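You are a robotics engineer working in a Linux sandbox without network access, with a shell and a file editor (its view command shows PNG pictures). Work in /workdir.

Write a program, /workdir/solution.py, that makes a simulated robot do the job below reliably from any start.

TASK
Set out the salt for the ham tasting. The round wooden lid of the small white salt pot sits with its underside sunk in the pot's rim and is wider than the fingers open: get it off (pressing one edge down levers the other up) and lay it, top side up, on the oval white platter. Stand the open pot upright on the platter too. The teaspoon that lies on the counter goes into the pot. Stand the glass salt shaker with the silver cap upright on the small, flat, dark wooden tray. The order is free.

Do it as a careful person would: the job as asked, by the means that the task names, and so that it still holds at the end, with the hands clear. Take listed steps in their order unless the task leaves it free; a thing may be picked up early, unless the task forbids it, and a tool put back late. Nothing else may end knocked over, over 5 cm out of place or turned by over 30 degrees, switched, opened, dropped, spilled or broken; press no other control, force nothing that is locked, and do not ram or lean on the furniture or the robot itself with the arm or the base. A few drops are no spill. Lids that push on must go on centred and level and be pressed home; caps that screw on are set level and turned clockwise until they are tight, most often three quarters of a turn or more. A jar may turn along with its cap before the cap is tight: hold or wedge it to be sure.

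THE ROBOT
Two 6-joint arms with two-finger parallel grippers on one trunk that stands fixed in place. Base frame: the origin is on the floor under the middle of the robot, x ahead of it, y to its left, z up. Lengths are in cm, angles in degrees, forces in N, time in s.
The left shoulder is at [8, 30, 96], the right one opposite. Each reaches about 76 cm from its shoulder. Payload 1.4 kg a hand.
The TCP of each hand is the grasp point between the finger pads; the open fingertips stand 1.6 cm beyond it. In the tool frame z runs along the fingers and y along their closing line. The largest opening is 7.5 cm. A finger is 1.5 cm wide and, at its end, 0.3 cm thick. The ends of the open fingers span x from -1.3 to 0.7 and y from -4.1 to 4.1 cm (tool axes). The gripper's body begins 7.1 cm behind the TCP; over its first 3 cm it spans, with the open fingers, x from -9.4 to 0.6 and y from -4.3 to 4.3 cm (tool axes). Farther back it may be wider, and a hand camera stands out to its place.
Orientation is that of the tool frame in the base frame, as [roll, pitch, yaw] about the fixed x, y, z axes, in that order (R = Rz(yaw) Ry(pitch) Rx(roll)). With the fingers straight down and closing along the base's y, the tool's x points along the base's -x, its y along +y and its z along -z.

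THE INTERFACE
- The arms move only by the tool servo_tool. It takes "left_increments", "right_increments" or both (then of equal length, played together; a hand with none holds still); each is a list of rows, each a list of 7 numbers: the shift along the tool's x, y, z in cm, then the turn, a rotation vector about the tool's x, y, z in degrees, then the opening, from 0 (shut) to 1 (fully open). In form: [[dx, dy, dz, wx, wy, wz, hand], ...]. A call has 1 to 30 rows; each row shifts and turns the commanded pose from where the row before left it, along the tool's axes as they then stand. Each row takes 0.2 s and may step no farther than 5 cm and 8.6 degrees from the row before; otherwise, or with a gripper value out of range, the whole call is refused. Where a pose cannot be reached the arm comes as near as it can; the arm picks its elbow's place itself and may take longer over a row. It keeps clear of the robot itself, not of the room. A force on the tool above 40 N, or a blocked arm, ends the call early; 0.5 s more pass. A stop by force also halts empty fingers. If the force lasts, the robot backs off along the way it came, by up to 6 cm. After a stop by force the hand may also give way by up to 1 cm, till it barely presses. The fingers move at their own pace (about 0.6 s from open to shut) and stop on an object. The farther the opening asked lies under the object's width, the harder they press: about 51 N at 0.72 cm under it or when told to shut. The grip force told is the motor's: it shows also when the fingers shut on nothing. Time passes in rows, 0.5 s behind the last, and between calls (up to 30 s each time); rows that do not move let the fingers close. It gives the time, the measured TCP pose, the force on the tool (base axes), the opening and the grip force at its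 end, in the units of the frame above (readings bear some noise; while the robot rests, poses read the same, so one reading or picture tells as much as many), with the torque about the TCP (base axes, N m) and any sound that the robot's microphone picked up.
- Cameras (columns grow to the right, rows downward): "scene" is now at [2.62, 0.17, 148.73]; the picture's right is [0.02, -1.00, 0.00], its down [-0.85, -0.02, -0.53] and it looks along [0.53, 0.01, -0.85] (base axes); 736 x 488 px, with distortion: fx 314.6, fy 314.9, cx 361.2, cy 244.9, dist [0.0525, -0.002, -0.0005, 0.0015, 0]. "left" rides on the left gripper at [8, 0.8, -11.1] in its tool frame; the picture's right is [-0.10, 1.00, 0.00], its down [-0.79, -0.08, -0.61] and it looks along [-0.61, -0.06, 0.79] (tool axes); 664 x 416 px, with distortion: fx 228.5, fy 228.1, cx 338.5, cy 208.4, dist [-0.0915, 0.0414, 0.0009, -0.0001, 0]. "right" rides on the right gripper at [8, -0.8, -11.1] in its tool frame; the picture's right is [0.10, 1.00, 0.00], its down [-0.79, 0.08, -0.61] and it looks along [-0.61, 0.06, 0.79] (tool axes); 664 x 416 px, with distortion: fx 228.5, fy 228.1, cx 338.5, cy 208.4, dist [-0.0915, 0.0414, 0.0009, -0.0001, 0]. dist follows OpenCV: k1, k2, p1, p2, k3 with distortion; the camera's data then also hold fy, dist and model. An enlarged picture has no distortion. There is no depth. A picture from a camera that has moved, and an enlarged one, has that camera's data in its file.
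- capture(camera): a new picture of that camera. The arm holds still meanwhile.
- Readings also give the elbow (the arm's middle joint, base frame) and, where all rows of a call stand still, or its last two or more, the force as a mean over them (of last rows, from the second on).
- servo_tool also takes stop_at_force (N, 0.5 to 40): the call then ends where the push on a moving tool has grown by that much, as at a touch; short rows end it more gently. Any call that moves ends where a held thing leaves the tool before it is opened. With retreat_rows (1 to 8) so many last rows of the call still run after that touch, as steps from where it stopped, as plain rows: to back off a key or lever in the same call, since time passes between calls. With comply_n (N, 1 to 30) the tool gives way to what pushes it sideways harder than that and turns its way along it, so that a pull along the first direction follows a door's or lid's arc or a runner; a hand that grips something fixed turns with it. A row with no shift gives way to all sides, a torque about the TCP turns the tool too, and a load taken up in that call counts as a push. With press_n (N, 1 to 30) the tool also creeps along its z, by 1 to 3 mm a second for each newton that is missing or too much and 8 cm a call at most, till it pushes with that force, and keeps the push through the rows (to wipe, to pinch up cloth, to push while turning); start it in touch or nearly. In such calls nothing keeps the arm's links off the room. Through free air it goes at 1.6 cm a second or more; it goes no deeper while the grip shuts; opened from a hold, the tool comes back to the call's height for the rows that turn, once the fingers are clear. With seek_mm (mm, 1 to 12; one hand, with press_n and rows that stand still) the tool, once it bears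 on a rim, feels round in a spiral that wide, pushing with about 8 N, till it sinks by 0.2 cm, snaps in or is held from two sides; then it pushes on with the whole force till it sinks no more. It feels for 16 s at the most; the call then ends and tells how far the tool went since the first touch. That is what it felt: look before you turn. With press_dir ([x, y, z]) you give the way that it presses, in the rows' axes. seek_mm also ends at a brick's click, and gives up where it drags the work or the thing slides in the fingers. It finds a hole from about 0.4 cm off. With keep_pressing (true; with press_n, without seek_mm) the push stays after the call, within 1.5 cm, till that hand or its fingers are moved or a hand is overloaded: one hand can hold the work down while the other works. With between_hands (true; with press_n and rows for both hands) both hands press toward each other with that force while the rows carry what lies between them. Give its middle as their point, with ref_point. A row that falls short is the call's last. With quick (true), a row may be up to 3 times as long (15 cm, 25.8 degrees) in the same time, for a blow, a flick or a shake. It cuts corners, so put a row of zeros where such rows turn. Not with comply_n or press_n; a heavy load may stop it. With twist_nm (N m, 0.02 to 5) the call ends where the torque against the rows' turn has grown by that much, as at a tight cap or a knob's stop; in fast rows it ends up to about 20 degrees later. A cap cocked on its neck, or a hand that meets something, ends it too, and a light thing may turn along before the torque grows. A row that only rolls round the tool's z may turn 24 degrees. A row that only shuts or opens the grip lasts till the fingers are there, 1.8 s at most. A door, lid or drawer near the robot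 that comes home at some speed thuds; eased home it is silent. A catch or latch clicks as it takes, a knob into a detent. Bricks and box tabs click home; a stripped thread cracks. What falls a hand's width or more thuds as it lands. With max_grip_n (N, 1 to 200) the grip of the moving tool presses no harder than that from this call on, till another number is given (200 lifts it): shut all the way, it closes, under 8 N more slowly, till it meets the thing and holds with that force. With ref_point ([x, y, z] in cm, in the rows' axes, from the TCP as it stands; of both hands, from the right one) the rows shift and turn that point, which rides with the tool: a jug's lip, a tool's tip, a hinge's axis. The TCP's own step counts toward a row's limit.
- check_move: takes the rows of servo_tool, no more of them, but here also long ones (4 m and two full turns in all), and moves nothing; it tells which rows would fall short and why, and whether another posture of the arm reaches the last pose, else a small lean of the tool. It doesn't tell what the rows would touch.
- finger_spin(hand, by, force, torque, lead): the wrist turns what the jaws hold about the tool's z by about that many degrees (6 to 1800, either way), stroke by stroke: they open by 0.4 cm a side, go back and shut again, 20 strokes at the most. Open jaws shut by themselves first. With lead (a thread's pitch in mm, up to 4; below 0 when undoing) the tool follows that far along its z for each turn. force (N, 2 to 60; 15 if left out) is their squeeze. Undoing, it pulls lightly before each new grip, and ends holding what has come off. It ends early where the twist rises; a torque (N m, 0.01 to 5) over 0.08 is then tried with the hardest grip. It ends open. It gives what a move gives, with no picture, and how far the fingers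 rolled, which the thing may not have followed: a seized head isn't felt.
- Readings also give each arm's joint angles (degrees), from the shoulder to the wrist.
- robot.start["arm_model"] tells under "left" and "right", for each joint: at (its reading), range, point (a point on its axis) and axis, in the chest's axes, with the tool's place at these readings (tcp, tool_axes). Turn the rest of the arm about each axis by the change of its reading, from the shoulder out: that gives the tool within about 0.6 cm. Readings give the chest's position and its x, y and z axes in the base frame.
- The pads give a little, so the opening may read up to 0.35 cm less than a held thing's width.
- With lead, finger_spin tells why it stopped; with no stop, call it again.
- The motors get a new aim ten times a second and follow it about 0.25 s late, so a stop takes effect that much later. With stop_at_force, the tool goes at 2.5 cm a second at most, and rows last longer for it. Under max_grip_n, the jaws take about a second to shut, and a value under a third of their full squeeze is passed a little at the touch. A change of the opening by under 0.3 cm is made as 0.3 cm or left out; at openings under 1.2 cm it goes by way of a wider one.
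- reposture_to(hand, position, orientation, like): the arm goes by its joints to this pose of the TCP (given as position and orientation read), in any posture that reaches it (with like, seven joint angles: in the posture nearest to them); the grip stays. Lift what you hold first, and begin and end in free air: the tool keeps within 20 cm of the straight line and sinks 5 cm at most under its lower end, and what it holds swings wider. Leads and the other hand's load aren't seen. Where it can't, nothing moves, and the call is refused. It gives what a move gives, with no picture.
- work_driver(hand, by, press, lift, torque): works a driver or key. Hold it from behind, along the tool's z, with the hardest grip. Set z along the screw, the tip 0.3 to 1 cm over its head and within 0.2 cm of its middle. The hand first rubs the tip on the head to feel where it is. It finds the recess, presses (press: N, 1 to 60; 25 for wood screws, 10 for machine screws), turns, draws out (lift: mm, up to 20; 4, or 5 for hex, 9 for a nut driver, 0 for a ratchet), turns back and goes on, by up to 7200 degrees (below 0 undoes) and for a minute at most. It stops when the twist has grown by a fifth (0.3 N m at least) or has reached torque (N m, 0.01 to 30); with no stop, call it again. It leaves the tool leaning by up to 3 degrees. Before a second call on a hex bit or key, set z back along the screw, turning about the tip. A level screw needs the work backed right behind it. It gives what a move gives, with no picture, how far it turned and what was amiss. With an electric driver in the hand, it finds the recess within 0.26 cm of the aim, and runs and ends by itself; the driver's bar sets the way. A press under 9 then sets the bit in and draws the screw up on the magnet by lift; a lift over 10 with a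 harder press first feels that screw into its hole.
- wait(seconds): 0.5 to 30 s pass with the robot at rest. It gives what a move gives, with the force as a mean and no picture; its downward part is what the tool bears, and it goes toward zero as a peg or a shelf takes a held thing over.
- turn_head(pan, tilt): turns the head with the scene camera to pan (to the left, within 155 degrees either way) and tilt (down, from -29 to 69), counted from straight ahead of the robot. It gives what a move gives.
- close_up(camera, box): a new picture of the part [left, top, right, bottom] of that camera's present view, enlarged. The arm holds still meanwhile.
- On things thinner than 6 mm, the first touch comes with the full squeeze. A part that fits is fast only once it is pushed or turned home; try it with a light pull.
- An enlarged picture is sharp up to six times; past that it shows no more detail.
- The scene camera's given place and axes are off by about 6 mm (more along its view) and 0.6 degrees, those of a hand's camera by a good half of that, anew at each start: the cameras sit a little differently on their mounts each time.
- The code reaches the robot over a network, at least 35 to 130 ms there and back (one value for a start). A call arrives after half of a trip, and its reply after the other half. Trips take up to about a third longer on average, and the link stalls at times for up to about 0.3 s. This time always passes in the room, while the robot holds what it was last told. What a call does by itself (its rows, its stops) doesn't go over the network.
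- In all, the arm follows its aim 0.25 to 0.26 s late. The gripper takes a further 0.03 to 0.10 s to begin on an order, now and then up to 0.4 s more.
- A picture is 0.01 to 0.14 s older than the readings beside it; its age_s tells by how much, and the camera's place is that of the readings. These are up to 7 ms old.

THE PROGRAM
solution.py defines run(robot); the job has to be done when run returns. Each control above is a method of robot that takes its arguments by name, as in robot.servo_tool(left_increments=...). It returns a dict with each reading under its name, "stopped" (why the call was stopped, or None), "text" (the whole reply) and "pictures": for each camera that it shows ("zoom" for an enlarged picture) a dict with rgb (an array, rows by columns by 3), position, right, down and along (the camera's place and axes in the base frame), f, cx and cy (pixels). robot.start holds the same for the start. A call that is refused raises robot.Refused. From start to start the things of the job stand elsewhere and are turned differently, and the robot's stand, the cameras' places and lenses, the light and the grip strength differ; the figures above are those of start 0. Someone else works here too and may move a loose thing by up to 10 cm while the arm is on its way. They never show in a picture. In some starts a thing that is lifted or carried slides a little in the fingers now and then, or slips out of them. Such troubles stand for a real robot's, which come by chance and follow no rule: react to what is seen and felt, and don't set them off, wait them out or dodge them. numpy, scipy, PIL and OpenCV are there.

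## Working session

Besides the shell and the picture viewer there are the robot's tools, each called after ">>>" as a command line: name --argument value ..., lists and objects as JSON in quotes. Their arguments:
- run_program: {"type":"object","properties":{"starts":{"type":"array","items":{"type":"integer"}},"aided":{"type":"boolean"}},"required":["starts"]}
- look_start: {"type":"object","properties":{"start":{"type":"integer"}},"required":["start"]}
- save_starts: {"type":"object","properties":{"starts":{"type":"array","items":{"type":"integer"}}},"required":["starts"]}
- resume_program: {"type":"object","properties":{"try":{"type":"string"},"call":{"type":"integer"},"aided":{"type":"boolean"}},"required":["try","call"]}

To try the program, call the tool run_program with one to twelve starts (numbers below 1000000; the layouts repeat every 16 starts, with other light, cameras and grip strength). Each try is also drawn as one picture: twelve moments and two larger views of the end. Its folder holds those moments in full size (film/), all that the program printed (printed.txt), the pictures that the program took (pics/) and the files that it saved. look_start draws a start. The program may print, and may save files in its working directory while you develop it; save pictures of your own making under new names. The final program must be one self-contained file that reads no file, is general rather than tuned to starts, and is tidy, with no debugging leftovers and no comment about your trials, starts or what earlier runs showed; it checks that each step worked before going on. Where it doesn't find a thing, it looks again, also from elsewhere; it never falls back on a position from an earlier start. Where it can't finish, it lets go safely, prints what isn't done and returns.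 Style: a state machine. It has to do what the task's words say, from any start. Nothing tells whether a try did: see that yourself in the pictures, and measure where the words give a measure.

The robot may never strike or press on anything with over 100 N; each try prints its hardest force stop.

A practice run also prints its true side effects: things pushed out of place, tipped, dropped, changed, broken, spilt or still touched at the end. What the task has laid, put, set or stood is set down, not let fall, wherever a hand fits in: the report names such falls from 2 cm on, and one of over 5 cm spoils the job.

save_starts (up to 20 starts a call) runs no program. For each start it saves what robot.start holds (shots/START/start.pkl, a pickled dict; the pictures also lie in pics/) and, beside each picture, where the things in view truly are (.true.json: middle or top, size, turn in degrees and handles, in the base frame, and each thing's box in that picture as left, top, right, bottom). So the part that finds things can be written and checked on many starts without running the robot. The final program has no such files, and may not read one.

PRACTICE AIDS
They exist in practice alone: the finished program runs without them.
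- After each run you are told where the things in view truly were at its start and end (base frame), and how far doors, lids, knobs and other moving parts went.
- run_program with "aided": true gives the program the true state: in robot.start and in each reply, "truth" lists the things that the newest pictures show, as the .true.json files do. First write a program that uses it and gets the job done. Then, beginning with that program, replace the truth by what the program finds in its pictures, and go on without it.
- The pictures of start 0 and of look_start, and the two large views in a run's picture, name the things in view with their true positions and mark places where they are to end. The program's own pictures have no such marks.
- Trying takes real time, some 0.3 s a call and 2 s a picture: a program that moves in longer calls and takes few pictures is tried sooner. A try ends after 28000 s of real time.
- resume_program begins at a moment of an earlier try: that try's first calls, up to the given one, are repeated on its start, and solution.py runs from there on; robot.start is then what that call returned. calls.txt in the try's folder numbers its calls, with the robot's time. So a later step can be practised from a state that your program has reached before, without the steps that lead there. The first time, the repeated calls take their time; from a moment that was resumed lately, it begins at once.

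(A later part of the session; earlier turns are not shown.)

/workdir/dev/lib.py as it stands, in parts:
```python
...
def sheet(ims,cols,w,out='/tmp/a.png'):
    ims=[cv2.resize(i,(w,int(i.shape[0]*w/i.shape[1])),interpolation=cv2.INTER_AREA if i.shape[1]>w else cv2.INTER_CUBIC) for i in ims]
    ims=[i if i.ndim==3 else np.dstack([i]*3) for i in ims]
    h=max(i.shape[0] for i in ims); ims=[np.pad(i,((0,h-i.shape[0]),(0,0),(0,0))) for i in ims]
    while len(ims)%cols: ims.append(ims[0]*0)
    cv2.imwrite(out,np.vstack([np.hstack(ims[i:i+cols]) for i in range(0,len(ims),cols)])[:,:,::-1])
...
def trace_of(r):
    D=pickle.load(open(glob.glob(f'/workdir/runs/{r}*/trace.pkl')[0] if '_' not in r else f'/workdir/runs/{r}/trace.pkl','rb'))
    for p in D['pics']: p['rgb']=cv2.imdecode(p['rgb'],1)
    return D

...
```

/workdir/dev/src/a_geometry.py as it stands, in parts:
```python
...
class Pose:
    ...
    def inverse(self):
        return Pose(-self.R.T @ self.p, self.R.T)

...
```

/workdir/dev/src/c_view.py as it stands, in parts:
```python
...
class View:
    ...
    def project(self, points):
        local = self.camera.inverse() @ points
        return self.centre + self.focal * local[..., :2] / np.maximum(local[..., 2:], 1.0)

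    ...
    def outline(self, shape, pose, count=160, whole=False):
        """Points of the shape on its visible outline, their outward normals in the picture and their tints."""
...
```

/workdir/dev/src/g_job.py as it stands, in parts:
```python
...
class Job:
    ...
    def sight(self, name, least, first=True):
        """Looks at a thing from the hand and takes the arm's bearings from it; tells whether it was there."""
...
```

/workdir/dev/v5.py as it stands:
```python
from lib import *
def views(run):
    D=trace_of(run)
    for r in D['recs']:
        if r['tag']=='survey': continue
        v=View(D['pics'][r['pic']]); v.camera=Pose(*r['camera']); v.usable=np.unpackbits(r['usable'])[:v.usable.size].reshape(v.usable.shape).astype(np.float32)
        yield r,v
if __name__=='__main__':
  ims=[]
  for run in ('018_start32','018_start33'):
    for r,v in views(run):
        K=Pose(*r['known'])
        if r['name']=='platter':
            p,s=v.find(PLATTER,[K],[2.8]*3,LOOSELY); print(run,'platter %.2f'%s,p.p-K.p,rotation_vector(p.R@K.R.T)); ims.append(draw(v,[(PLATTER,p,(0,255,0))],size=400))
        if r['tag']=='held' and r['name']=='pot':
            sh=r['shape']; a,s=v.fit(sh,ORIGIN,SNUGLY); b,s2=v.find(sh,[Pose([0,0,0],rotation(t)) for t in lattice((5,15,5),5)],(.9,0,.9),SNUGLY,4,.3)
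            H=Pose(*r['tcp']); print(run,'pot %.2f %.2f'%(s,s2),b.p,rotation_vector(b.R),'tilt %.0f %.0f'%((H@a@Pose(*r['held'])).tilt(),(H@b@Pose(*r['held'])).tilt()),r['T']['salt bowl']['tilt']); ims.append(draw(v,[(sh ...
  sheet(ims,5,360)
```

>>> run_program --starts '[34,35,36,37,38,39,40]' --aided true

```text
start 34: the program ran to its end; ended at 347 s after 181 calls; force stops 0; side effects: none; picture: runs/019_start34/film.png
truly, at the start (base frame, cm): salt bowl lid middle [41.9, 17.0, 96.4], turned -90.0 degrees; serving platter middle [61.4, 0.0, 91.4], turned -90.0 degrees; teaspoon middle [39.1, -1.6, 90.7], turned -59.0 degrees; salt bowl middle [41.9, 17.0, 93.0], turned -90.0 degrees; salt shaker middle [45.1, -14.2, 96.1], turned -83.0 degrees; mill tray middle [51.8, -29.4, 90.4], turned -128.0 degrees; hob four zone key middle [40.8, 58.8, 90.6], slid to -0.0 (shut 0.0, open 0.2); hob three zone key middle [40.8, 62.8, 90.6], slid to -0.0 (shut 0.0, open 0.2); salt shaker cap middle [45.1, -14.2, 102.6], turned -83.0 degrees
truly, at the end (base frame, cm): salt bowl lid middle [61.5, -6.9, 91.6], turned -102.0 degrees; serving platter middle [61.4, 0.1, 91.4], turned -89.0 degrees; teaspoon middle [62.7, 6.4, 95.4], turned -147.0 degrees; salt bowl middle [61.0, 5.2, 93.6], turned -118.0 degrees; salt shaker middle [52.2, -29.5, 97.0], turned -105.0 degrees; mill tray middle [51.8, -29.4, 90.4], turned -128.0 degrees; hob four zone key middle [40.8, 58.8, 90.6], slid to -0.0 (shut 0.0, open 0.2); hob three zone key middle [40.8, 62.8, 90.6], slid to -0.0 (shut 0.0, open 0.2); hob two zone key middle [40.8, 66.8, 90.6], slid to -0.0 (shut 0.0, open 0.2); salt shaker cap middle [52.2, -29.5, 103.5], turned -105.0 degrees
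truly, parts that move: hob four zone key slides from 0 (shut) to 2 (open) mm: -0 at the start, -0 to -0 on the way, -0 at the end; hob three zone key slides from 0 (shut) to 2 (open) mm: -0 at the start, -0 to -0 on the way, -0 at the end; hob two zone key slides from 0 (shut) to 2 (open) mm: -0 at the start, -0 to -0 on the way, -0 at the end; hob one zone key slides from 0 (shut) to 2 (open) mm: -0 at the start, -0 to -0 on the way, -0 at the end; hob plus key slides from 0 (shut) to 2 (open) mm: -0 at the start, -0 to -0 on the way, -0 at the end; hob minus key slides from 0 (shut) to 2 (open) mm: -0 at the start, -0 to -0 on the way, -0 at the end; linen top drawer slides from 0 (shut) to 410 (open) mm: 0 at the start, 0 to 0 on the way, 0 at the end

start 35: the program ran to its end; ended at 454 s after 257 calls; force stops 0; side effects: none; picture: runs/019_start35/film.png
truly, at the start (base frame, cm): salt bowl lid middle [50.0, 4.2, 96.4], turned -90.0 degrees; serving platter middle [69.5, -12.8, 91.4], turned -90.0 degrees; teaspoon middle [44.6, -7.1, 90.7], turned 13.0 degrees; salt bowl middle [50.0, 4.2, 93.0], turned -90.0 degrees; salt shaker middle [52.5, -22.2, 96.1], turned 124.0 degrees; mill tray middle [47.9, -34.8, 90.4], turned -81.0 degrees; salt shaker cap middle [52.5, -22.2, 102.6], turned 124.0 degrees; hob four zone key middle [45.8, 53.8, 90.6], slid to -0.0 (shut 0.0, open 0.2); hob three zone key middle [45.8, 57.8, 90.6], slid to -0.0 (shut 0.0, open 0.2)
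truly, at the end (base frame, cm): salt bowl lid middle [71.3, -4.9, 91.8], turned -106.0 degrees; serving platter middle [69.5, -12.8, 91.4], turned -90.0 degrees; teaspoon middle [45.1, -10.7, 90.7], turned 37.0 degrees; salt bowl middle [67.7, -17.4, 93.6], turned -97.0 degrees; salt shaker middle [48.3, -34.7, 97.0], turned 109.0 degrees; mill tray middle [47.9, -34.8, 90.4], turned -81.0 degrees; salt shaker cap middle [48.3, -34.7, 103.5], turned 109.0 degrees
truly, parts that move: hob four zone key slides from 0 (shut) to 2 (open) mm: -0 at the start, -0 to -0 on the way, -0 at the end; hob three zone key slides from 0 (shut) to 2 (open) mm: -0 at the start, -0 to -0 on the way, -0 at the end; hob two zone key slides from 0 (shut) to 2 (open) mm: -0 at the start, -0 to -0 on the way, -0 at the end; hob one zone key slides from 0 (shut) to 2 (open) mm: -0 at the start, -0 to -0 on the way, -0 at the end; hob plus key slides from 0 (shut) to 2 (open) mm: -0 at the start, -0 to -0 on the way, -0 at the end; linen top drawer slides from 0 (shut) to 410 (open) mm: 0 at the start, 0 to 0 on the way, 0 at the end

start 36: the program ran to its end; ended at 461 s after 247 calls; force stops 0; side effects: none; picture: runs/019_start36/film.png
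truly, at the start (base frame, cm): salt bowl lid middle [45.0, 13.1, 96.4], turned -90.0 degrees; serving platter middle [64.5, -3.9, 91.4], turned -90.0 degrees; teaspoon middle [39.9, -2.2, 90.7], turned 35.0 degrees; salt bowl middle [45.0, 13.1, 93.0], turned -90.0 degrees; salt shaker middle [39.4, -12.8, 96.1], turned -5.0 degrees; mill tray middle [50.1, -33.4, 90.4], turned 34.0 degrees; hob three zone key middle [40.8, 52.8, 90.6], slid to -0.0 (shut 0.0, open 0.2); hob two zone key middle [40.8, 56.8, 90.6], slid to -0.0 (shut 0.0, open 0.2); hob one zone key middle [40.8, 60.8, 90.6], slid to -0.0 (shut 0.0, open 0.2); salt shaker cap middle [39.4, -12.8, 102.6], turned -5.0 degrees; hob top drawer middle [54.3, 62.0, 71.1], slid to 0.0 (shut 0.0, open 41.0)
truly, at the end (base frame, cm): salt bowl lid middle [64.2, 3.4, 91.7], turned -75.0 degrees; serving platter middle [64.5, -3.9, 91.4], turned -90.0 degrees; teaspoon middle [40.6, -10.8, 90.7], turned 62.0 degrees; salt bowl middle [62.9, -9.0, 93.6], turned -114.0 degrees; salt shaker middle [50.4, -33.4, 97.0], turned -36.0 degrees; mill tray middle [50.1, -33.4, 90.4], turned 34.0 degrees; hob four zone key middle [40.8, 48.8, 90.6], slid to -0.0 (shut 0.0, open 0.2); hob three zone key middle [40.8, 52.8, 90.6], slid to -0.0 (shut 0.0, open 0.2); salt shaker cap middle [50.5, -33.4, 103.5], turned -36.0 degrees
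truly, parts that move: hob three zone key slides from 0 (shut) to 2 (open) mm: -0 at the start, -0 to -0 on the way, -0 at the end; hob two zone key slides from 0 (shut) to 2 (open) mm: -0 at the start, -0 to -0 on the way, -0 at the end; hob one zone key slides from 0 (shut) to 2 (open) mm: -0 at the start, -0 to -0 on the way, -0 at the end; hob top drawer slides from 0 (shut) to 410 (open) mm: 0 at the start, 0 to 0 on the way, 0 at the end; hob four zone key slides from 0 (shut) to 2 (open) mm: -0 at the start, -0 to -0 on the way, -0 at the end; hob plus key slides from 0 (shut) to 2 (open) mm: -0 at the start, -0 to -0 on the way, -0 at the end; hob minus key slides from 0 (shut) to 2 (open) mm: -0 at the start, -0 to -0 on the way, -0 at the end; hob power key slides from 0 (shut) to 2 (open) mm: -0 at the start, -0 to -0 on the way, -0 at the end

start 37: the program ran to its end; ended at 198 s after 80 calls; force stops 0; side effects: none; picture: runs/019_start37/film.png
truly, at the start (base frame, cm): salt bowl lid middle [46.9, 32.0, 96.4], turned -90.0 degrees; serving platter middle [66.4, 15.0, 91.4], turned -90.0 degrees; teaspoon middle [45.7, 18.5, 90.7], turned -135.0 degrees; salt bowl middle [46.9, 32.0, 93.0], turned -90.0 degrees; salt shaker middle [45.0, 3.3, 96.1], turned 64.0 degrees; mill tray middle [57.1, -14.3, 90.4], turned -18.0 degrees; hob four zone key middle [45.8, 73.8, 90.6], slid to -0.0 (shut 0.0, open 0.2); hob two zone key middle [45.8, 81.8, 90.6], slid to -0.0 (shut 0.0, open 0.2); hob one zone key middle [45.8, 85.8, 90.6], slid to -0.0 (shut 0.0, open 0.2); hob plus key middle [45.8, 91.8, 90.6], slid to -0.0 (shut 0.0, open 0.2); salt shaker cap middle [45.0, 3.3, 102.6], turned 64.0 degrees; hob minus key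 middle [45.8, 95.8, 90.6], slid to -0.0 (shut 0.0, open 0.2); hob power key middle [45.8, 99.8, 90.6], slid to -0.0 (shut 0.0, open 0.2)
truly, at the end (base frame, cm): salt bowl lid middle [46.9, 32.0, 96.4], turned -90.0 degrees; serving platter middle [66.4, 15.0, 91.4], turned -90.0 degrees; teaspoon middle [45.7, 18.5, 90.7], turned -135.0 degrees; salt bowl middle [46.9, 32.0, 93.0], turned -90.0 degrees; salt shaker middle [57.8, -14.2, 97.0], turned 41.0 degrees; mill tray middle [57.1, -14.3, 90.4], turned -18.0 degrees; hob four zone key middle [45.8, 73.8, 90.6], slid to -0.0 (shut 0.0, open 0.2)
truly, parts that move: hob four zone key slides from 0 (shut) to 2 (open) mm: -0 at the start, -0 to -0 on the way, -0 at the end; hob two zone key slides from 0 (shut) to 2 (open) mm: -0 at the start, -0 to -0 on the way, -0 at the end; hob one zone key slides from 0 (shut) to 2 (open) mm: -0 at the start, -0 to -0 on the way, -0 at the end; hob plus key slides from 0 (shut) to 2 (open) mm: -0 at the start, -0 to -0 on the way, -0 at the end; hob minus key slides from 0 (shut) to 2 (open) mm: -0 at the start, -0 to -0 on the way, -0 at the end; hob power key slides from 0 (shut) to 2 (open) mm: -0 at the start, -0 to -0 on the way, -0 at the end; linen top drawer slides from 0 (shut) to 410 (open) mm: 0 at the start, 0 to 0 on the way, 0 at the end

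start 38: the program ran to its end; ended at 281 s after 161 calls; force stops 0; side effects: none; picture: runs/019_start38/film.png
truly, at the start (base frame, cm): salt bowl lid middle [45.6, 12.0, 96.4], turned -90.0 degrees; serving platter middle [65.1, -5.0, 91.4], turned -90.0 degrees; teaspoon middle [46.8, -6.9, 90.7], turned -77.0 degrees; salt bowl middle [45.6, 12.0, 93.0], turned -90.0 degrees; salt shaker middle [42.4, -26.2, 96.1], turned 138.0 degrees; mill tray middle [57.9, -30.8, 90.4], turned 165.0 degrees; salt shaker cap middle [42.4, -26.2, 102.6], turned 138.0 degrees; hob four zone key middle [45.8, 53.8, 90.6], slid to -0.0 (shut 0.0, open 0.2); hob three zone key middle [45.8, 57.8, 90.6], slid to -0.0 (shut 0.0, open 0.2)
truly, at the end (base frame, cm): salt bowl lid middle [64.3, 2.3, 91.7], turned -74.0 degrees; serving platter middle [65.1, -5.0, 91.4], turned -90.0 degrees; teaspoon middle [66.2, -10.1, 95.5], turned -166.0 degrees; salt bowl middle [63.6, -10.6, 93.6], turned -115.0 degrees; salt shaker middle [58.5, -31.2, 97.0], turned 135.0 degrees; mill tray middle [57.9, -30.8, 90.4], turned 165.0 degrees; hob four zone key middle [45.8, 53.8, 90.6], slid to -0.0 (shut 0.0, open 0.2); salt shaker cap middle [58.5, -31.2, 103.5], turned 135.0 degrees
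truly, parts that move: hob four zone key slides from 0 (shut) to 2 (open) mm: -0 at the start, -0 to -0 on the way, -0 at the end; hob three zone key slides from 0 (shut) to 2 (open) mm: -0 at the start, -0 to -0 on the way, -0 at the end; hob two zone key slides from 0 (shut) to 2 (open) mm: -0 at the start, -0 to -0 on the way, -0 at the end; hob one zone key slides from 0 (shut) to 2 (open) mm: -0 at the start, -0 to -0 on the way, -0 at the end; hob plus key slides from 0 (shut) to 2 (open) mm: -0 at the start, -0 to -0 on the way, -0 at the end; linen top drawer slides from 0 (shut) to 410 (open) mm: 0 at the start, 0 to 0 on the way, 0 at the end

start 39: the program ran to its end; ended at 335 s after 177 calls; force stops 0; side effects: none; picture: runs/019_start39/film.png
truly, at the start (base frame, cm): salt bowl lid middle [43.5, 22.0, 96.4], turned -90.0 degrees; serving platter middle [63.0, 5.0, 91.4], turned -90.0 degrees; teaspoon middle [43.3, 3.9, 90.7], turned -44.0 degrees; salt bowl middle [43.5, 22.0, 93.0], turned -90.0 degrees; salt shaker middle [45.8, -7.6, 96.1], turned 57.0 degrees; mill tray middle [65.2, -22.5, 90.4], turned -1.0 degrees; salt shaker cap middle [45.8, -7.6, 102.6], turned 57.0 degrees; hob four zone key middle [45.8, 63.8, 90.6], slid to -0.0 (shut 0.0, open 0.2)
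truly, at the end (base frame, cm): salt bowl lid middle [61.8, -1.9, 91.7], turned -107.0 degrees; serving platter middle [63.0, 5.1, 91.4], turned -89.0 degrees; teaspoon middle [63.7, 13.4, 95.6], turned -134.0 degrees; salt bowl middle [62.2, 10.3, 93.6], turned -140.0 degrees; salt shaker middle [65.9, -22.5, 97.0], turned 37.0 degrees; mill tray middle [65.2, -22.5, 90.4], turned -2.0 degrees; hob four zone key middle [45.8, 63.8, 90.6], slid to -0.0 (shut 0.0, open 0.2); hob three zone key middle [45.8, 67.8, 90.6], slid to -0.0 (shut 0.0, open 0.2); hob two zone key middle [45.8, 71.8, 90.6], slid to -0.0 (shut 0.0, open 0.2); hob one zone key middle [45.8, 75.8, 90.6], slid to -0.0 (shut 0.0, open 0.2)
truly, parts that move: hob four zone key slides from 0 (shut) to 2 (open) mm: -0 at the start, -0 to -0 on the way, -0 at the end; hob three zone key slides from 0 (shut) to 2 (open) mm: -0 at the start, -0 to -0 on the way, -0 at the end; hob two zone key slides from 0 (shut) to 2 (open) mm: -0 at the start, -0 to -0 on the way, -0 at the end; hob one zone key slides from 0 (shut) to 2 (open) mm: -0 at the start, -0 to -0 on the way, -0 at the end; linen top drawer slides from 0 (shut) to 410 (open) mm: 0 at the start, 0 to 0 on the way, 0 at the end

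start 40: the program ran to its end; ended at 261 s after 154 calls; force stops 0; side effects: none; picture: runs/019_start40/film.png
truly, at the start (base frame, cm): salt bowl lid middle [45.0, 1.6, 96.4], turned -90.0 degrees; serving platter middle [64.5, -15.4, 91.4], turned -90.0 degrees; teaspoon middle [43.0, -14.8, 90.7], turned -45.0 degrees; salt bowl middle [45.0, 1.6, 93.0], turned -90.0 degrees; salt shaker middle [37.8, -27.6, 96.1], turned 64.0 degrees; mill tray middle [53.0, -38.4, 90.4], turned 0.0 degrees; salt shaker cap middle [37.8, -27.6, 102.6], turned 64.0 degrees; hob four zone key middle [40.8, 53.8, 90.6], slid to -0.0 (shut 0.0, open 0.2); hob three zone key middle [40.8, 57.8, 90.6], slid to -0.0 (shut 0.0, open 0.2); hob top drawer middle [54.3, 67.0, 71.1], slid to 0.0 (shut 0.0, open 41.0)
truly, at the end (base frame, cm): salt bowl lid middle [65.8, -8.0, 91.8], turned -110.0 degrees; serving platter middle [64.5, -15.4, 91.4], turned -90.0 degrees; teaspoon middle [65.6, -18.6, 95.5], turned -131.0 degrees; salt bowl middle [63.9, -20.7, 93.6], turned -102.0 degrees; salt shaker middle [53.9, -38.7, 97.0], turned 50.0 degrees; mill tray middle [53.0, -38.4, 90.4], turned 0.0 degrees; hob four zone key middle [40.8, 53.8, 90.6], slid to -0.0 (shut 0.0, open 0.2); hob three zone key middle [40.8, 57.8, 90.6], slid to -0.0 (shut 0.0, open 0.2); hob two zone key middle [40.8, 61.8, 90.6], slid to -0.0 (shut 0.0, open 0.2); hob one zone key middle [40.8, 65.8, 90.6], slid to -0.0 (shut 0.0, open 0.2); salt shaker cap middle [53.9, -38.7, 103.5], turned 50.0 degrees; hob plus key middle [40.8, 71.8, 90.6], slid to -0.0 (shut 0.0, open 0.2); hob minus key middle [40.8, 75.8, 90.6], slid to -0.0 (shut 0.0, open 0.2); hob power key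 middle [40.8, 79.8, 90.6], slid to -0.0 (shut 0.0, open 0.2)
truly, parts that move: hob four zone key slides from 0 (shut) to 2 (open) mm: -0 at the start, -0 to -0 on the way, -0 at the end; hob three zone key slides from 0 (shut) to 2 (open) mm: -0 at the start, -0 to -0 on the way, -0 at the end; hob top drawer slides from 0 (shut) to 410 (open) mm: 0 at the start, 0 to 0 on the way, 0 at the end; hob two zone key slides from 0 (shut) to 2 (open) mm: -0 at the start, -0 to -0 on the way, -0 at the end; hob one zone key slides from 0 (shut) to 2 (open) mm: -0 at the start, -0 to -0 on the way, -0 at the end; hob plus key slides from 0 (shut) to 2 (open) mm: -0 at the start, -0 to -0 on the way, -0 at the end; hob minus key slides from 0 (shut) to 2 (open) mm: -0 at the start, -0 to -0 on the way, -0 at the end; hob power key slides from 0 (shut) to 2 (open) mm: -0 at the start, -0 to -0 on the way, -0 at the end
```

```bash
cd /workdir/dev; cat > brief.sh <<'E'
#!/bin/bash
# setbacks, weak fits and the verdict of the newest (or given) runs
n=${1:-$(ls /workdir/runs | tail -1 | cut -c1-3)}
for d in /workdir/runs/${n}*; do echo "== $(basename $d)"; grep -v '^$' $d/printed.txt | grep -E '^[a-zA-Z_]+( done)?:|setback|sound|sight.* q0\.[0-4]|Not done|NO-|Trace|Error' | cut -c1-${2:-150}; done; true
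E
chmod +x brief.sh; ./brief.sh
```

```text
== 019_start34
  sight shaker t39 c18 q0.45 d [ 0.13  0.11 -0.14] rot [-1. -0. -0.] gap 7.50 aker [ 45.1 -14.2  96.1] t0
  sight platter t111 c66 q0.30 d [-0.22 -0.37  0.34] rot [-1. -1.  0.] gap 1.54 tter [61.4  0.  91.4] t0
  sight platter t128 c73 q0.29 d [-0.32 -0.25  0.43] rot [-0. -1. -0.] gap 1.54 tter [61.4  0.  91.4] t0
  sight spoon t164 c89 q0.19 d [-2.35 -3.04 -3.45] rot [ 0. -0. -1.] gap 3.02 poon [39.5 -7.6 90.7] t4
take_spoon: the spoon is not where it was seen
  setback t164 c89 tcp [38.82 -2.35 97.64] lag [-0.03  0.14 -0.2 ] gap 3.02 poon [39.5 -7.6 90.7] t4
  sight pot t220 c116 q0.43 d [0.33 0.49 0.26] rot [ 1. -0.  0.] gap 0.56 bowl [42. 17. 93.] t0
== 019_start35
take_spoon: the spoon is not in the fingers
  setback t175 c107 tcp [42.76 -6.   91.97] lag [-0.03 -0.1   0.06] gap 0.00 poon [44.7 -7.3 90.7] t12
take_spoon: the spoon is not in the fingers
  setback t221 c133 tcp [42.92 -6.18 92.24] lag [-0.09 -0.21  0.42] gap 0.00 poon [44.7 -7.5 90.7] t5
take_spoon: the spoon is not in the fingers
  setback t267 c160 tcp [43.13 -6.75 91.82] lag [-0.15 -0.1  -0.82] gap 0.00 poon [45.  -8.2 90.7] t18
dip_spoon: the left arm stopped: stopped in row 4 (left hand): the held thing left the tool; the commanded pose is now the measured one
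  setback t316 c190 tcp [43.62 -7.91 98.56] lag [0. 0. 0.] gap 0.00 poon [ 44.8 -10.2  90.7] t3
take_spoon: the spoon is not in the fingers
  setback t366 c214 tcp [43.6  -9.54 92.34] lag [-0.17  0.19 -0.82] gap 0.00 poon [ 45.1 -10.7  90.7] t13
Not done: the spoon is not in the pot
== 019_start36
  sight spoon t151 c87 q0.04 d [-0.72  0.55 -0.32] rot [ 0.  0. -0.] gap 3.00 poon [ 40.4 -11.1  90.7] t0
take_spoon: the spoon is not where it was seen
  setback t151 c87 tcp [38.57 -3.31 94.61] lag [-0.2  -0.01 -0.6 ] gap 3.00 poon [ 40.4 -11.1  90.7] t0
take_spoon: the spoon is not in the fingers
  setback t196 c112 tcp [ 39.26 -12.    92.63] lag [-0.44  0.32 -0.55] gap 0.00 poon [ 41.6 -12.6  90.7] t18
take_spoon: the spoon is not in the fingers
  setback t238 c139 tcp [ 40.39 -13.31  92.58] lag [-0.19  0.24  0.01] gap 0.15 poon [ 41.6 -12.6  91.1] t72
put_back: the spoon is not in the fingers
  setback t243 c144 tcp [ 40.44 -13.41  95.69] lag [-0.21  0.06 -0.41] gap 0.15 poon [ 41.7 -12.7  94.2] t71
take_spoon: the spoon is not in the fingers
  setback t288 c164 tcp [ 38.72 -11.75  93.08] lag [-0.38  0.24 -0.76] gap 0.00 poon [ 40.9 -11.   90.7] t18
take_spoon: the spoon is not in the fingers
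  setback t328 c186 tcp [ 39.8  -12.4   93.64] lag [-0.47  0.36 -1.18] gap 0.12 poon [ 41.5 -11.6  91.5] t71
survey t368 c197 plat 0.89 shak 0.97 pot 0.86 dipp 0.57- lid 0.76 spoo 0.67- tray 0.86 plat 0.93 shak 0.21- pot 0.79 dipp 0.47- lid 0.72 spoo 0.65- tr
survey t461 c247 plat 1.00 shak 0.93 pot 0.83 dipp 0.48- lid 0.80 spoo 0.67- tray 0.86 plat 0.97 shak 0.19- pot 0.80 dipp 0.50- lid 0.82 spoo 0.67- tr
Not done: the spoon is not in the pot
== 019_start37
take_lid: the pot is not where it was seen
  setback t91 c47 tcp [34.23 31.08 99.46] lag [-0.04  0.   -0.01] gap 3.99  lid [46.9 32.  96.4] t0
take_lid: the pot is not where it was seen
  setback t114 c54 tcp [34.32 31.1  99.7 ] lag [-0.15 -0.04 -0.25] gap 3.99  lid [46.9 32.  96.4] t0
take_lid: the pot is not where it was seen
  setback t138 c61 tcp [34.07 31.13 99.35] lag [ 0.12 -0.05  0.1 ] gap 3.99  lid [46.9 32.  96.4] t0
take_lid: the pot is not where it was seen
  setback t161 c68 tcp [34.29 31.13 99.85] lag [-0.11 -0.07 -0.4 ] gap 3.99  lid [46.9 32.  96.4] t0
take_lid: the pot is not where it was seen
  setback t184 c75 tcp [34.01 31.18 99.67] lag [ 0.16 -0.12 -0.22] gap 3.99  lid [46.9 32.  96.4] t0
Not done: the lid is not on the platter; the spoon is not in the pot; the pot is not on the platter
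== 019_start38
  sight pot t171 c106 q0.41 d [ 0.8  -0.65  0.24] rot [-1. -2. -0.] gap 0.54 bowl [46.  11.8 93. ] t0
  sight pot t196 c113 q0.45 d [ 0.68 -0.71  0.25] rot [-0. -2. -0.] gap 0.54 bowl [46.  11.8 93. ] t0
withdraw: the right arm stopped: right hand out of reach, approached as far as the arm can
  setback t273 c158 tcp [ 66.48 -16.03  97.28] lag [0. 0. 0.] gap 3.64 bowl [ 63.6 -10.6  93.6] t0
== 019_start39
  sight shaker t38 c12 q0.44 d [ 0.3  -0.49 -0.28] rot [-2.  0.  0.] gap 7.49 aker [45.8 -7.6 96.1] t0
  sight shaker t43 c17 q0.45 d [ 0.47 -0.18 -0.24] rot [0. 0. 0.] gap 7.49 aker [45.8 -7.6 96.1] t0
  sight platter t115 c62 q0.29 d [ 0.31 -0.01  0.6 ] rot [-0. -2.  1.] gap 1.52 tter [63.   5.  91.4] t0
  sight platter t130 c66 q0.31 d [ 0.27 -0.47  0.48] rot [-1. -2.  1.] gap 1.52 tter [63.   5.  91.4] t0
  sight spoon t173 c86 q0.04 d [-1.1  -0.73 -0.36] rot [-0. -0. -0.] gap 3.00 poon [45.9 -5.6 90.7] t13
take_spoon: the spoon is not where it was seen
  setback t173 c86 tcp [41.38  5.07 94.68] lag [-0.01  0.05 -0.59] gap 3.00 poon [45.9 -5.6 90.7] t13
== 019_start40
```

```bash
cd /workdir/dev; cat > sh.py <<'E'
from lib import *
import v5
# sh.py run first last [name]: the traced hand views
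ims=[]
for a in sys.argv[1:]:
    run,name,n=a.split(':'); k=0; lo,hi=map(int,n.split('-'))
    for r,v in v5.views(run):
        if r['name']!=name: continue
        if lo<=k<=hi:
            im=np.clip(255*(v.rgb/255)**.7,0,255).astype(np.uint8); S=Pose(*r['seen'])
            for q in v.project(S@v.outline(r['shape'],S,100)[0]): cv2.circle(im,(int(q[0]),int(q[1])),1,(0,255,0),-1)
            cv2.putText(im,'%s %s%d %.2f'%(run[4:],r['tag'][0],k,r['share']),(85,400),0,1,(255,255,0),2); ims.append(im[:,80:-80])
        k+=1
sheet(ims,4,440)
E
grep -v '^$' ../runs/019_start35/printed.txt | grep -E 'spoon t|setback' | cut -c1-170 | head -12;  grep -v '^$' ../runs/019_start37/printed.txt | grep -E 'sight pot' | head -3; python sh.py 019_start35:spoon:0-1 019_start36:spoon:2-3 019_start37:pot:0-1 019_start39:platter:0-0 019_start39:shaker:0-0
```

```text
  sight spoon t158 c90 q0.99 d [-0.34 -1.46  0.32] rot [-1. -1.  0.] gap 3.04 poon [44.6 -7.1 90.7] t0
  sight spoon t162 c95 q0.94 d [-0.36  0.05  0.51] rot [-0.  1. -0.] gap 3.04 poon [44.6 -7.1 90.7] t0
  setback t175 c107 tcp [42.76 -6.   91.97] lag [-0.03 -0.1   0.06] gap 0.00 poon [44.7 -7.3 90.7] t12
  sight spoon t203 c115 q0.84 d [-0.31 -1.48  0.32] rot [-1. -1.  1.] gap 3.04 poon [44.6 -7.2 90.7] t13
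  sight spoon t206 c118 q0.88 d [-0.26  0.01  0.34] rot [-0. -0.  0.] gap 3.04 poon [44.6 -7.2 90.7] t13
  setback t221 c133 tcp [42.92 -6.18 92.24] lag [-0.09 -0.21  0.42] gap 0.00 poon [44.7 -7.5 90.7] t5
  sight spoon t248 c141 q0.99 d [-0.56 -1.29  0.61] rot [-0. -0. -0.] gap 3.02 poon [44.7 -7.5 90.7] t5
  sight spoon t252 c145 q0.87 d [-0.37 -0.12  0.19] rot [-0.  1. -0.] gap 3.02 poon [44.7 -7.5 90.7] t5
  setback t267 c160 tcp [43.13 -6.75 91.82] lag [-0.15 -0.1  -0.82] gap 0.00 poon [45.  -8.2 90.7] t18
  sight spoon t293 c168 q0.93 d [ 1.61 -1.69 -0.83] rot [ 1. -2.  0.] gap 2.98 poon [45.  -8.2 90.7] t18
  sight spoon t298 c173 q0.76 d [ 0.84  0.32 -0.31] rot [ 0. -0. -0.] gap 2.98 poon [45.1 -8.4 90.7] t18
  held spoon t315 c189 q0.00 d [ 0.05 -0.09  0.  ] rot [ 1. -1. -1.] gap 0.16 -> [45.7 -7.4 93.1] t2 poon [45.9 -9.3 93.2] t66
  sight pot t91 c47 q0.51 d [-0.06  0.59 -1.8 ] rot [ 3.  3. -0.] gap 3.99 bowl [46.9 32.  93. ] t0
  sight pot t114 c54 q0.52 d [ 0.06  0.68 -1.73] rot [ 3.  3. -0.] gap 3.99 bowl [46.9 32.  93. ] t0
  sight pot t138 c61 q0.51 d [ 0.13  0.55 -1.98] rot [ 3.  3. -0.] gap 3.99 bowl [46.9 32.  93. ] t0
```

View /tmp/a.png

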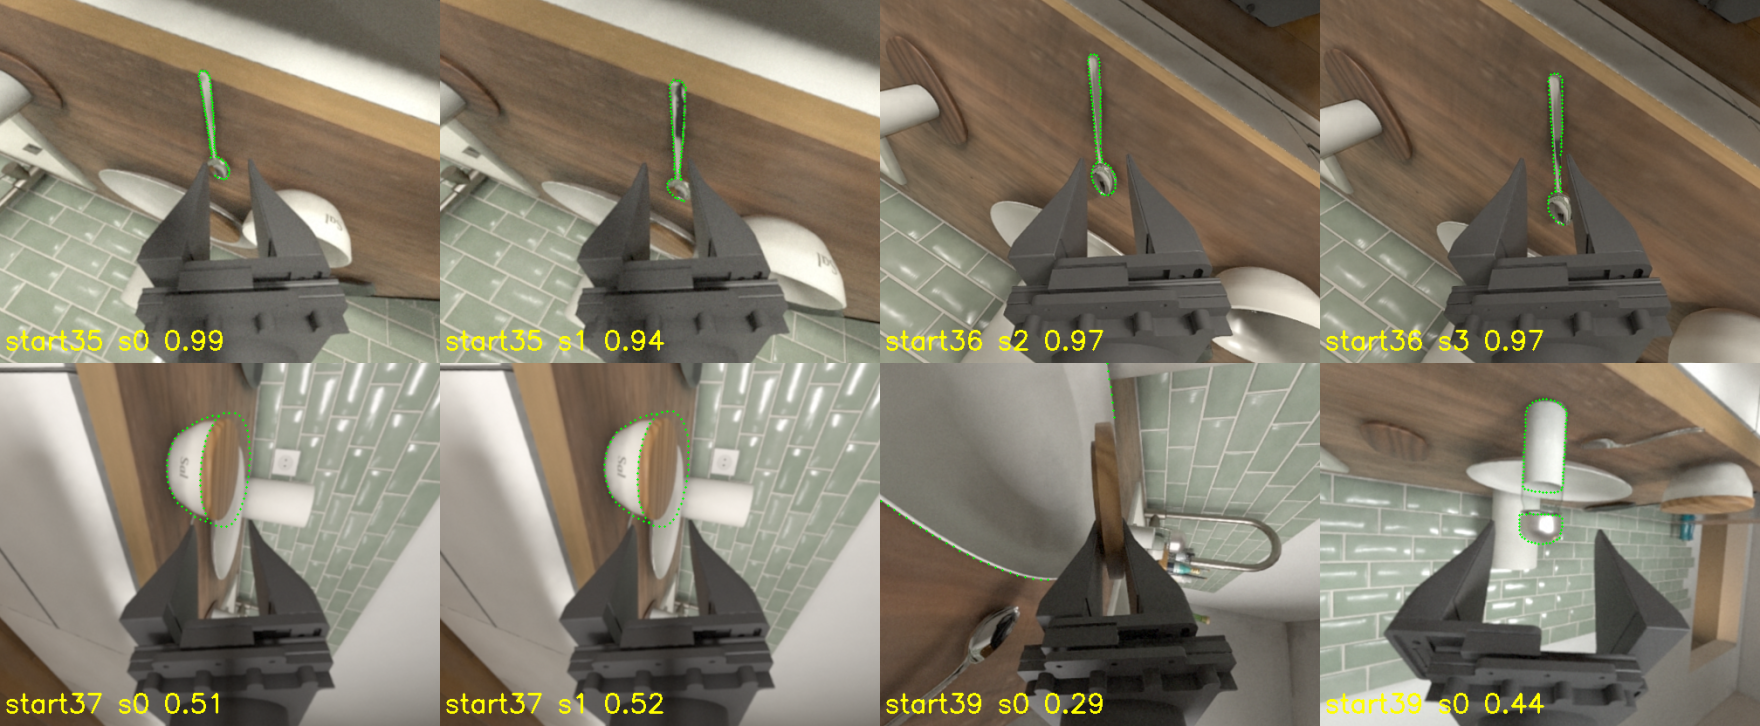

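```bash
cd /workdir/dev; python -c "
from lib import *
import v5
for run in ['018_start32','018_start33']+['019_start%d'%s for s in (34,35,36,38,39,40)]:
    o=run[4:]
    for r in trace_of(run)['recs']:
        if r['tag']=='sight' and r['name']=='spoon' and r['share']>.5:
            K=Pose(*r['known']); L=K.inverse()@Pose(*r['tcp'])
            if L.p[2]<5.5: o+=' | lean %.0f zx %.0f cam %+.0f'%(np.degrees(np.arcsin(L.R[2,1])),np.degrees(np.arcsin(L.R[0,2])),np.sign(L.R[0,0]))
    print(o)
"; grep -v '^$' ../runs/019_start36/printed.txt | grep -E 'spoon t|setback' | cut -c1-170 | head -9
```

```text
start32 | lean 12 zx -0 cam -1
start33 | lean 12 zx -1 cam +1
start34 | lean -12 zx -21 cam +1
start35 | lean -24 zx 20 cam -1 | lean -24 zx 20 cam -1 | lean -24 zx 20 cam -1 | lean -25 zx 20 cam -1 | lean 24 zx -0 cam +1
start36 | lean -24 zx -0 cam -1 | lean 25 zx 0 cam +1 | lean 24 zx -0 cam +1 | lean -25 zx 10 cam -1
start38 | lean -12 zx -20 cam +1
start39 | lean 24 zx 31 cam -1
start40 | lean -12 zx -0 cam +1
  sight spoon t148 c84 q0.94 d [-0.44 -0.86  0.59] rot [ 0. -1. -0.] gap 3.00 poon [39.9 -2.2 90.7] t0
  sight spoon t151 c87 q0.04 d [-0.72  0.55 -0.32] rot [ 0.  0. -0.] gap 3.00 poon [ 40.4 -11.1  90.7] t0
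  setback t151 c87 tcp [38.57 -3.31 94.61] lag [-0.2  -0.01 -0.6 ] gap 3.00 poon [ 40.4 -11.1  90.7] t0
  sight spoon t179 c95 q0.97 d [-0.34 -0.93  0.59] rot [-1. -2. -0.] gap 3.00 poon [ 40.4 -11.1  90.7] t0
  sight spoon t183 c100 q0.97 d [-0.29 -0.14  0.38] rot [ 0. -0.  0.] gap 3.00 poon [ 40.4 -11.1  90.7] t0
  setback t196 c112 tcp [ 39.26 -12.    92.63] lag [-0.44  0.32 -0.55] gap 0.00 poon [ 41.6 -12.6  90.7] t18
  sight spoon t221 c120 q0.83 d [-0.68 -1.8   0.02] rot [-0.  1.  0.] gap 2.97 poon [ 41.6 -12.6  90.7] t18
  sight spoon t225 c125 q0.81 d [-0.15  0.67  0.78] rot [0. 0. 1.] gap 2.97 poon [ 41.6 -12.6  90.7] t18
  setback t238 c139 tcp [ 40.39 -13.31  92.58] lag [-0.19  0.24  0.01] gap 0.15 poon [ 41.6 -12.6  91.1] t72
```

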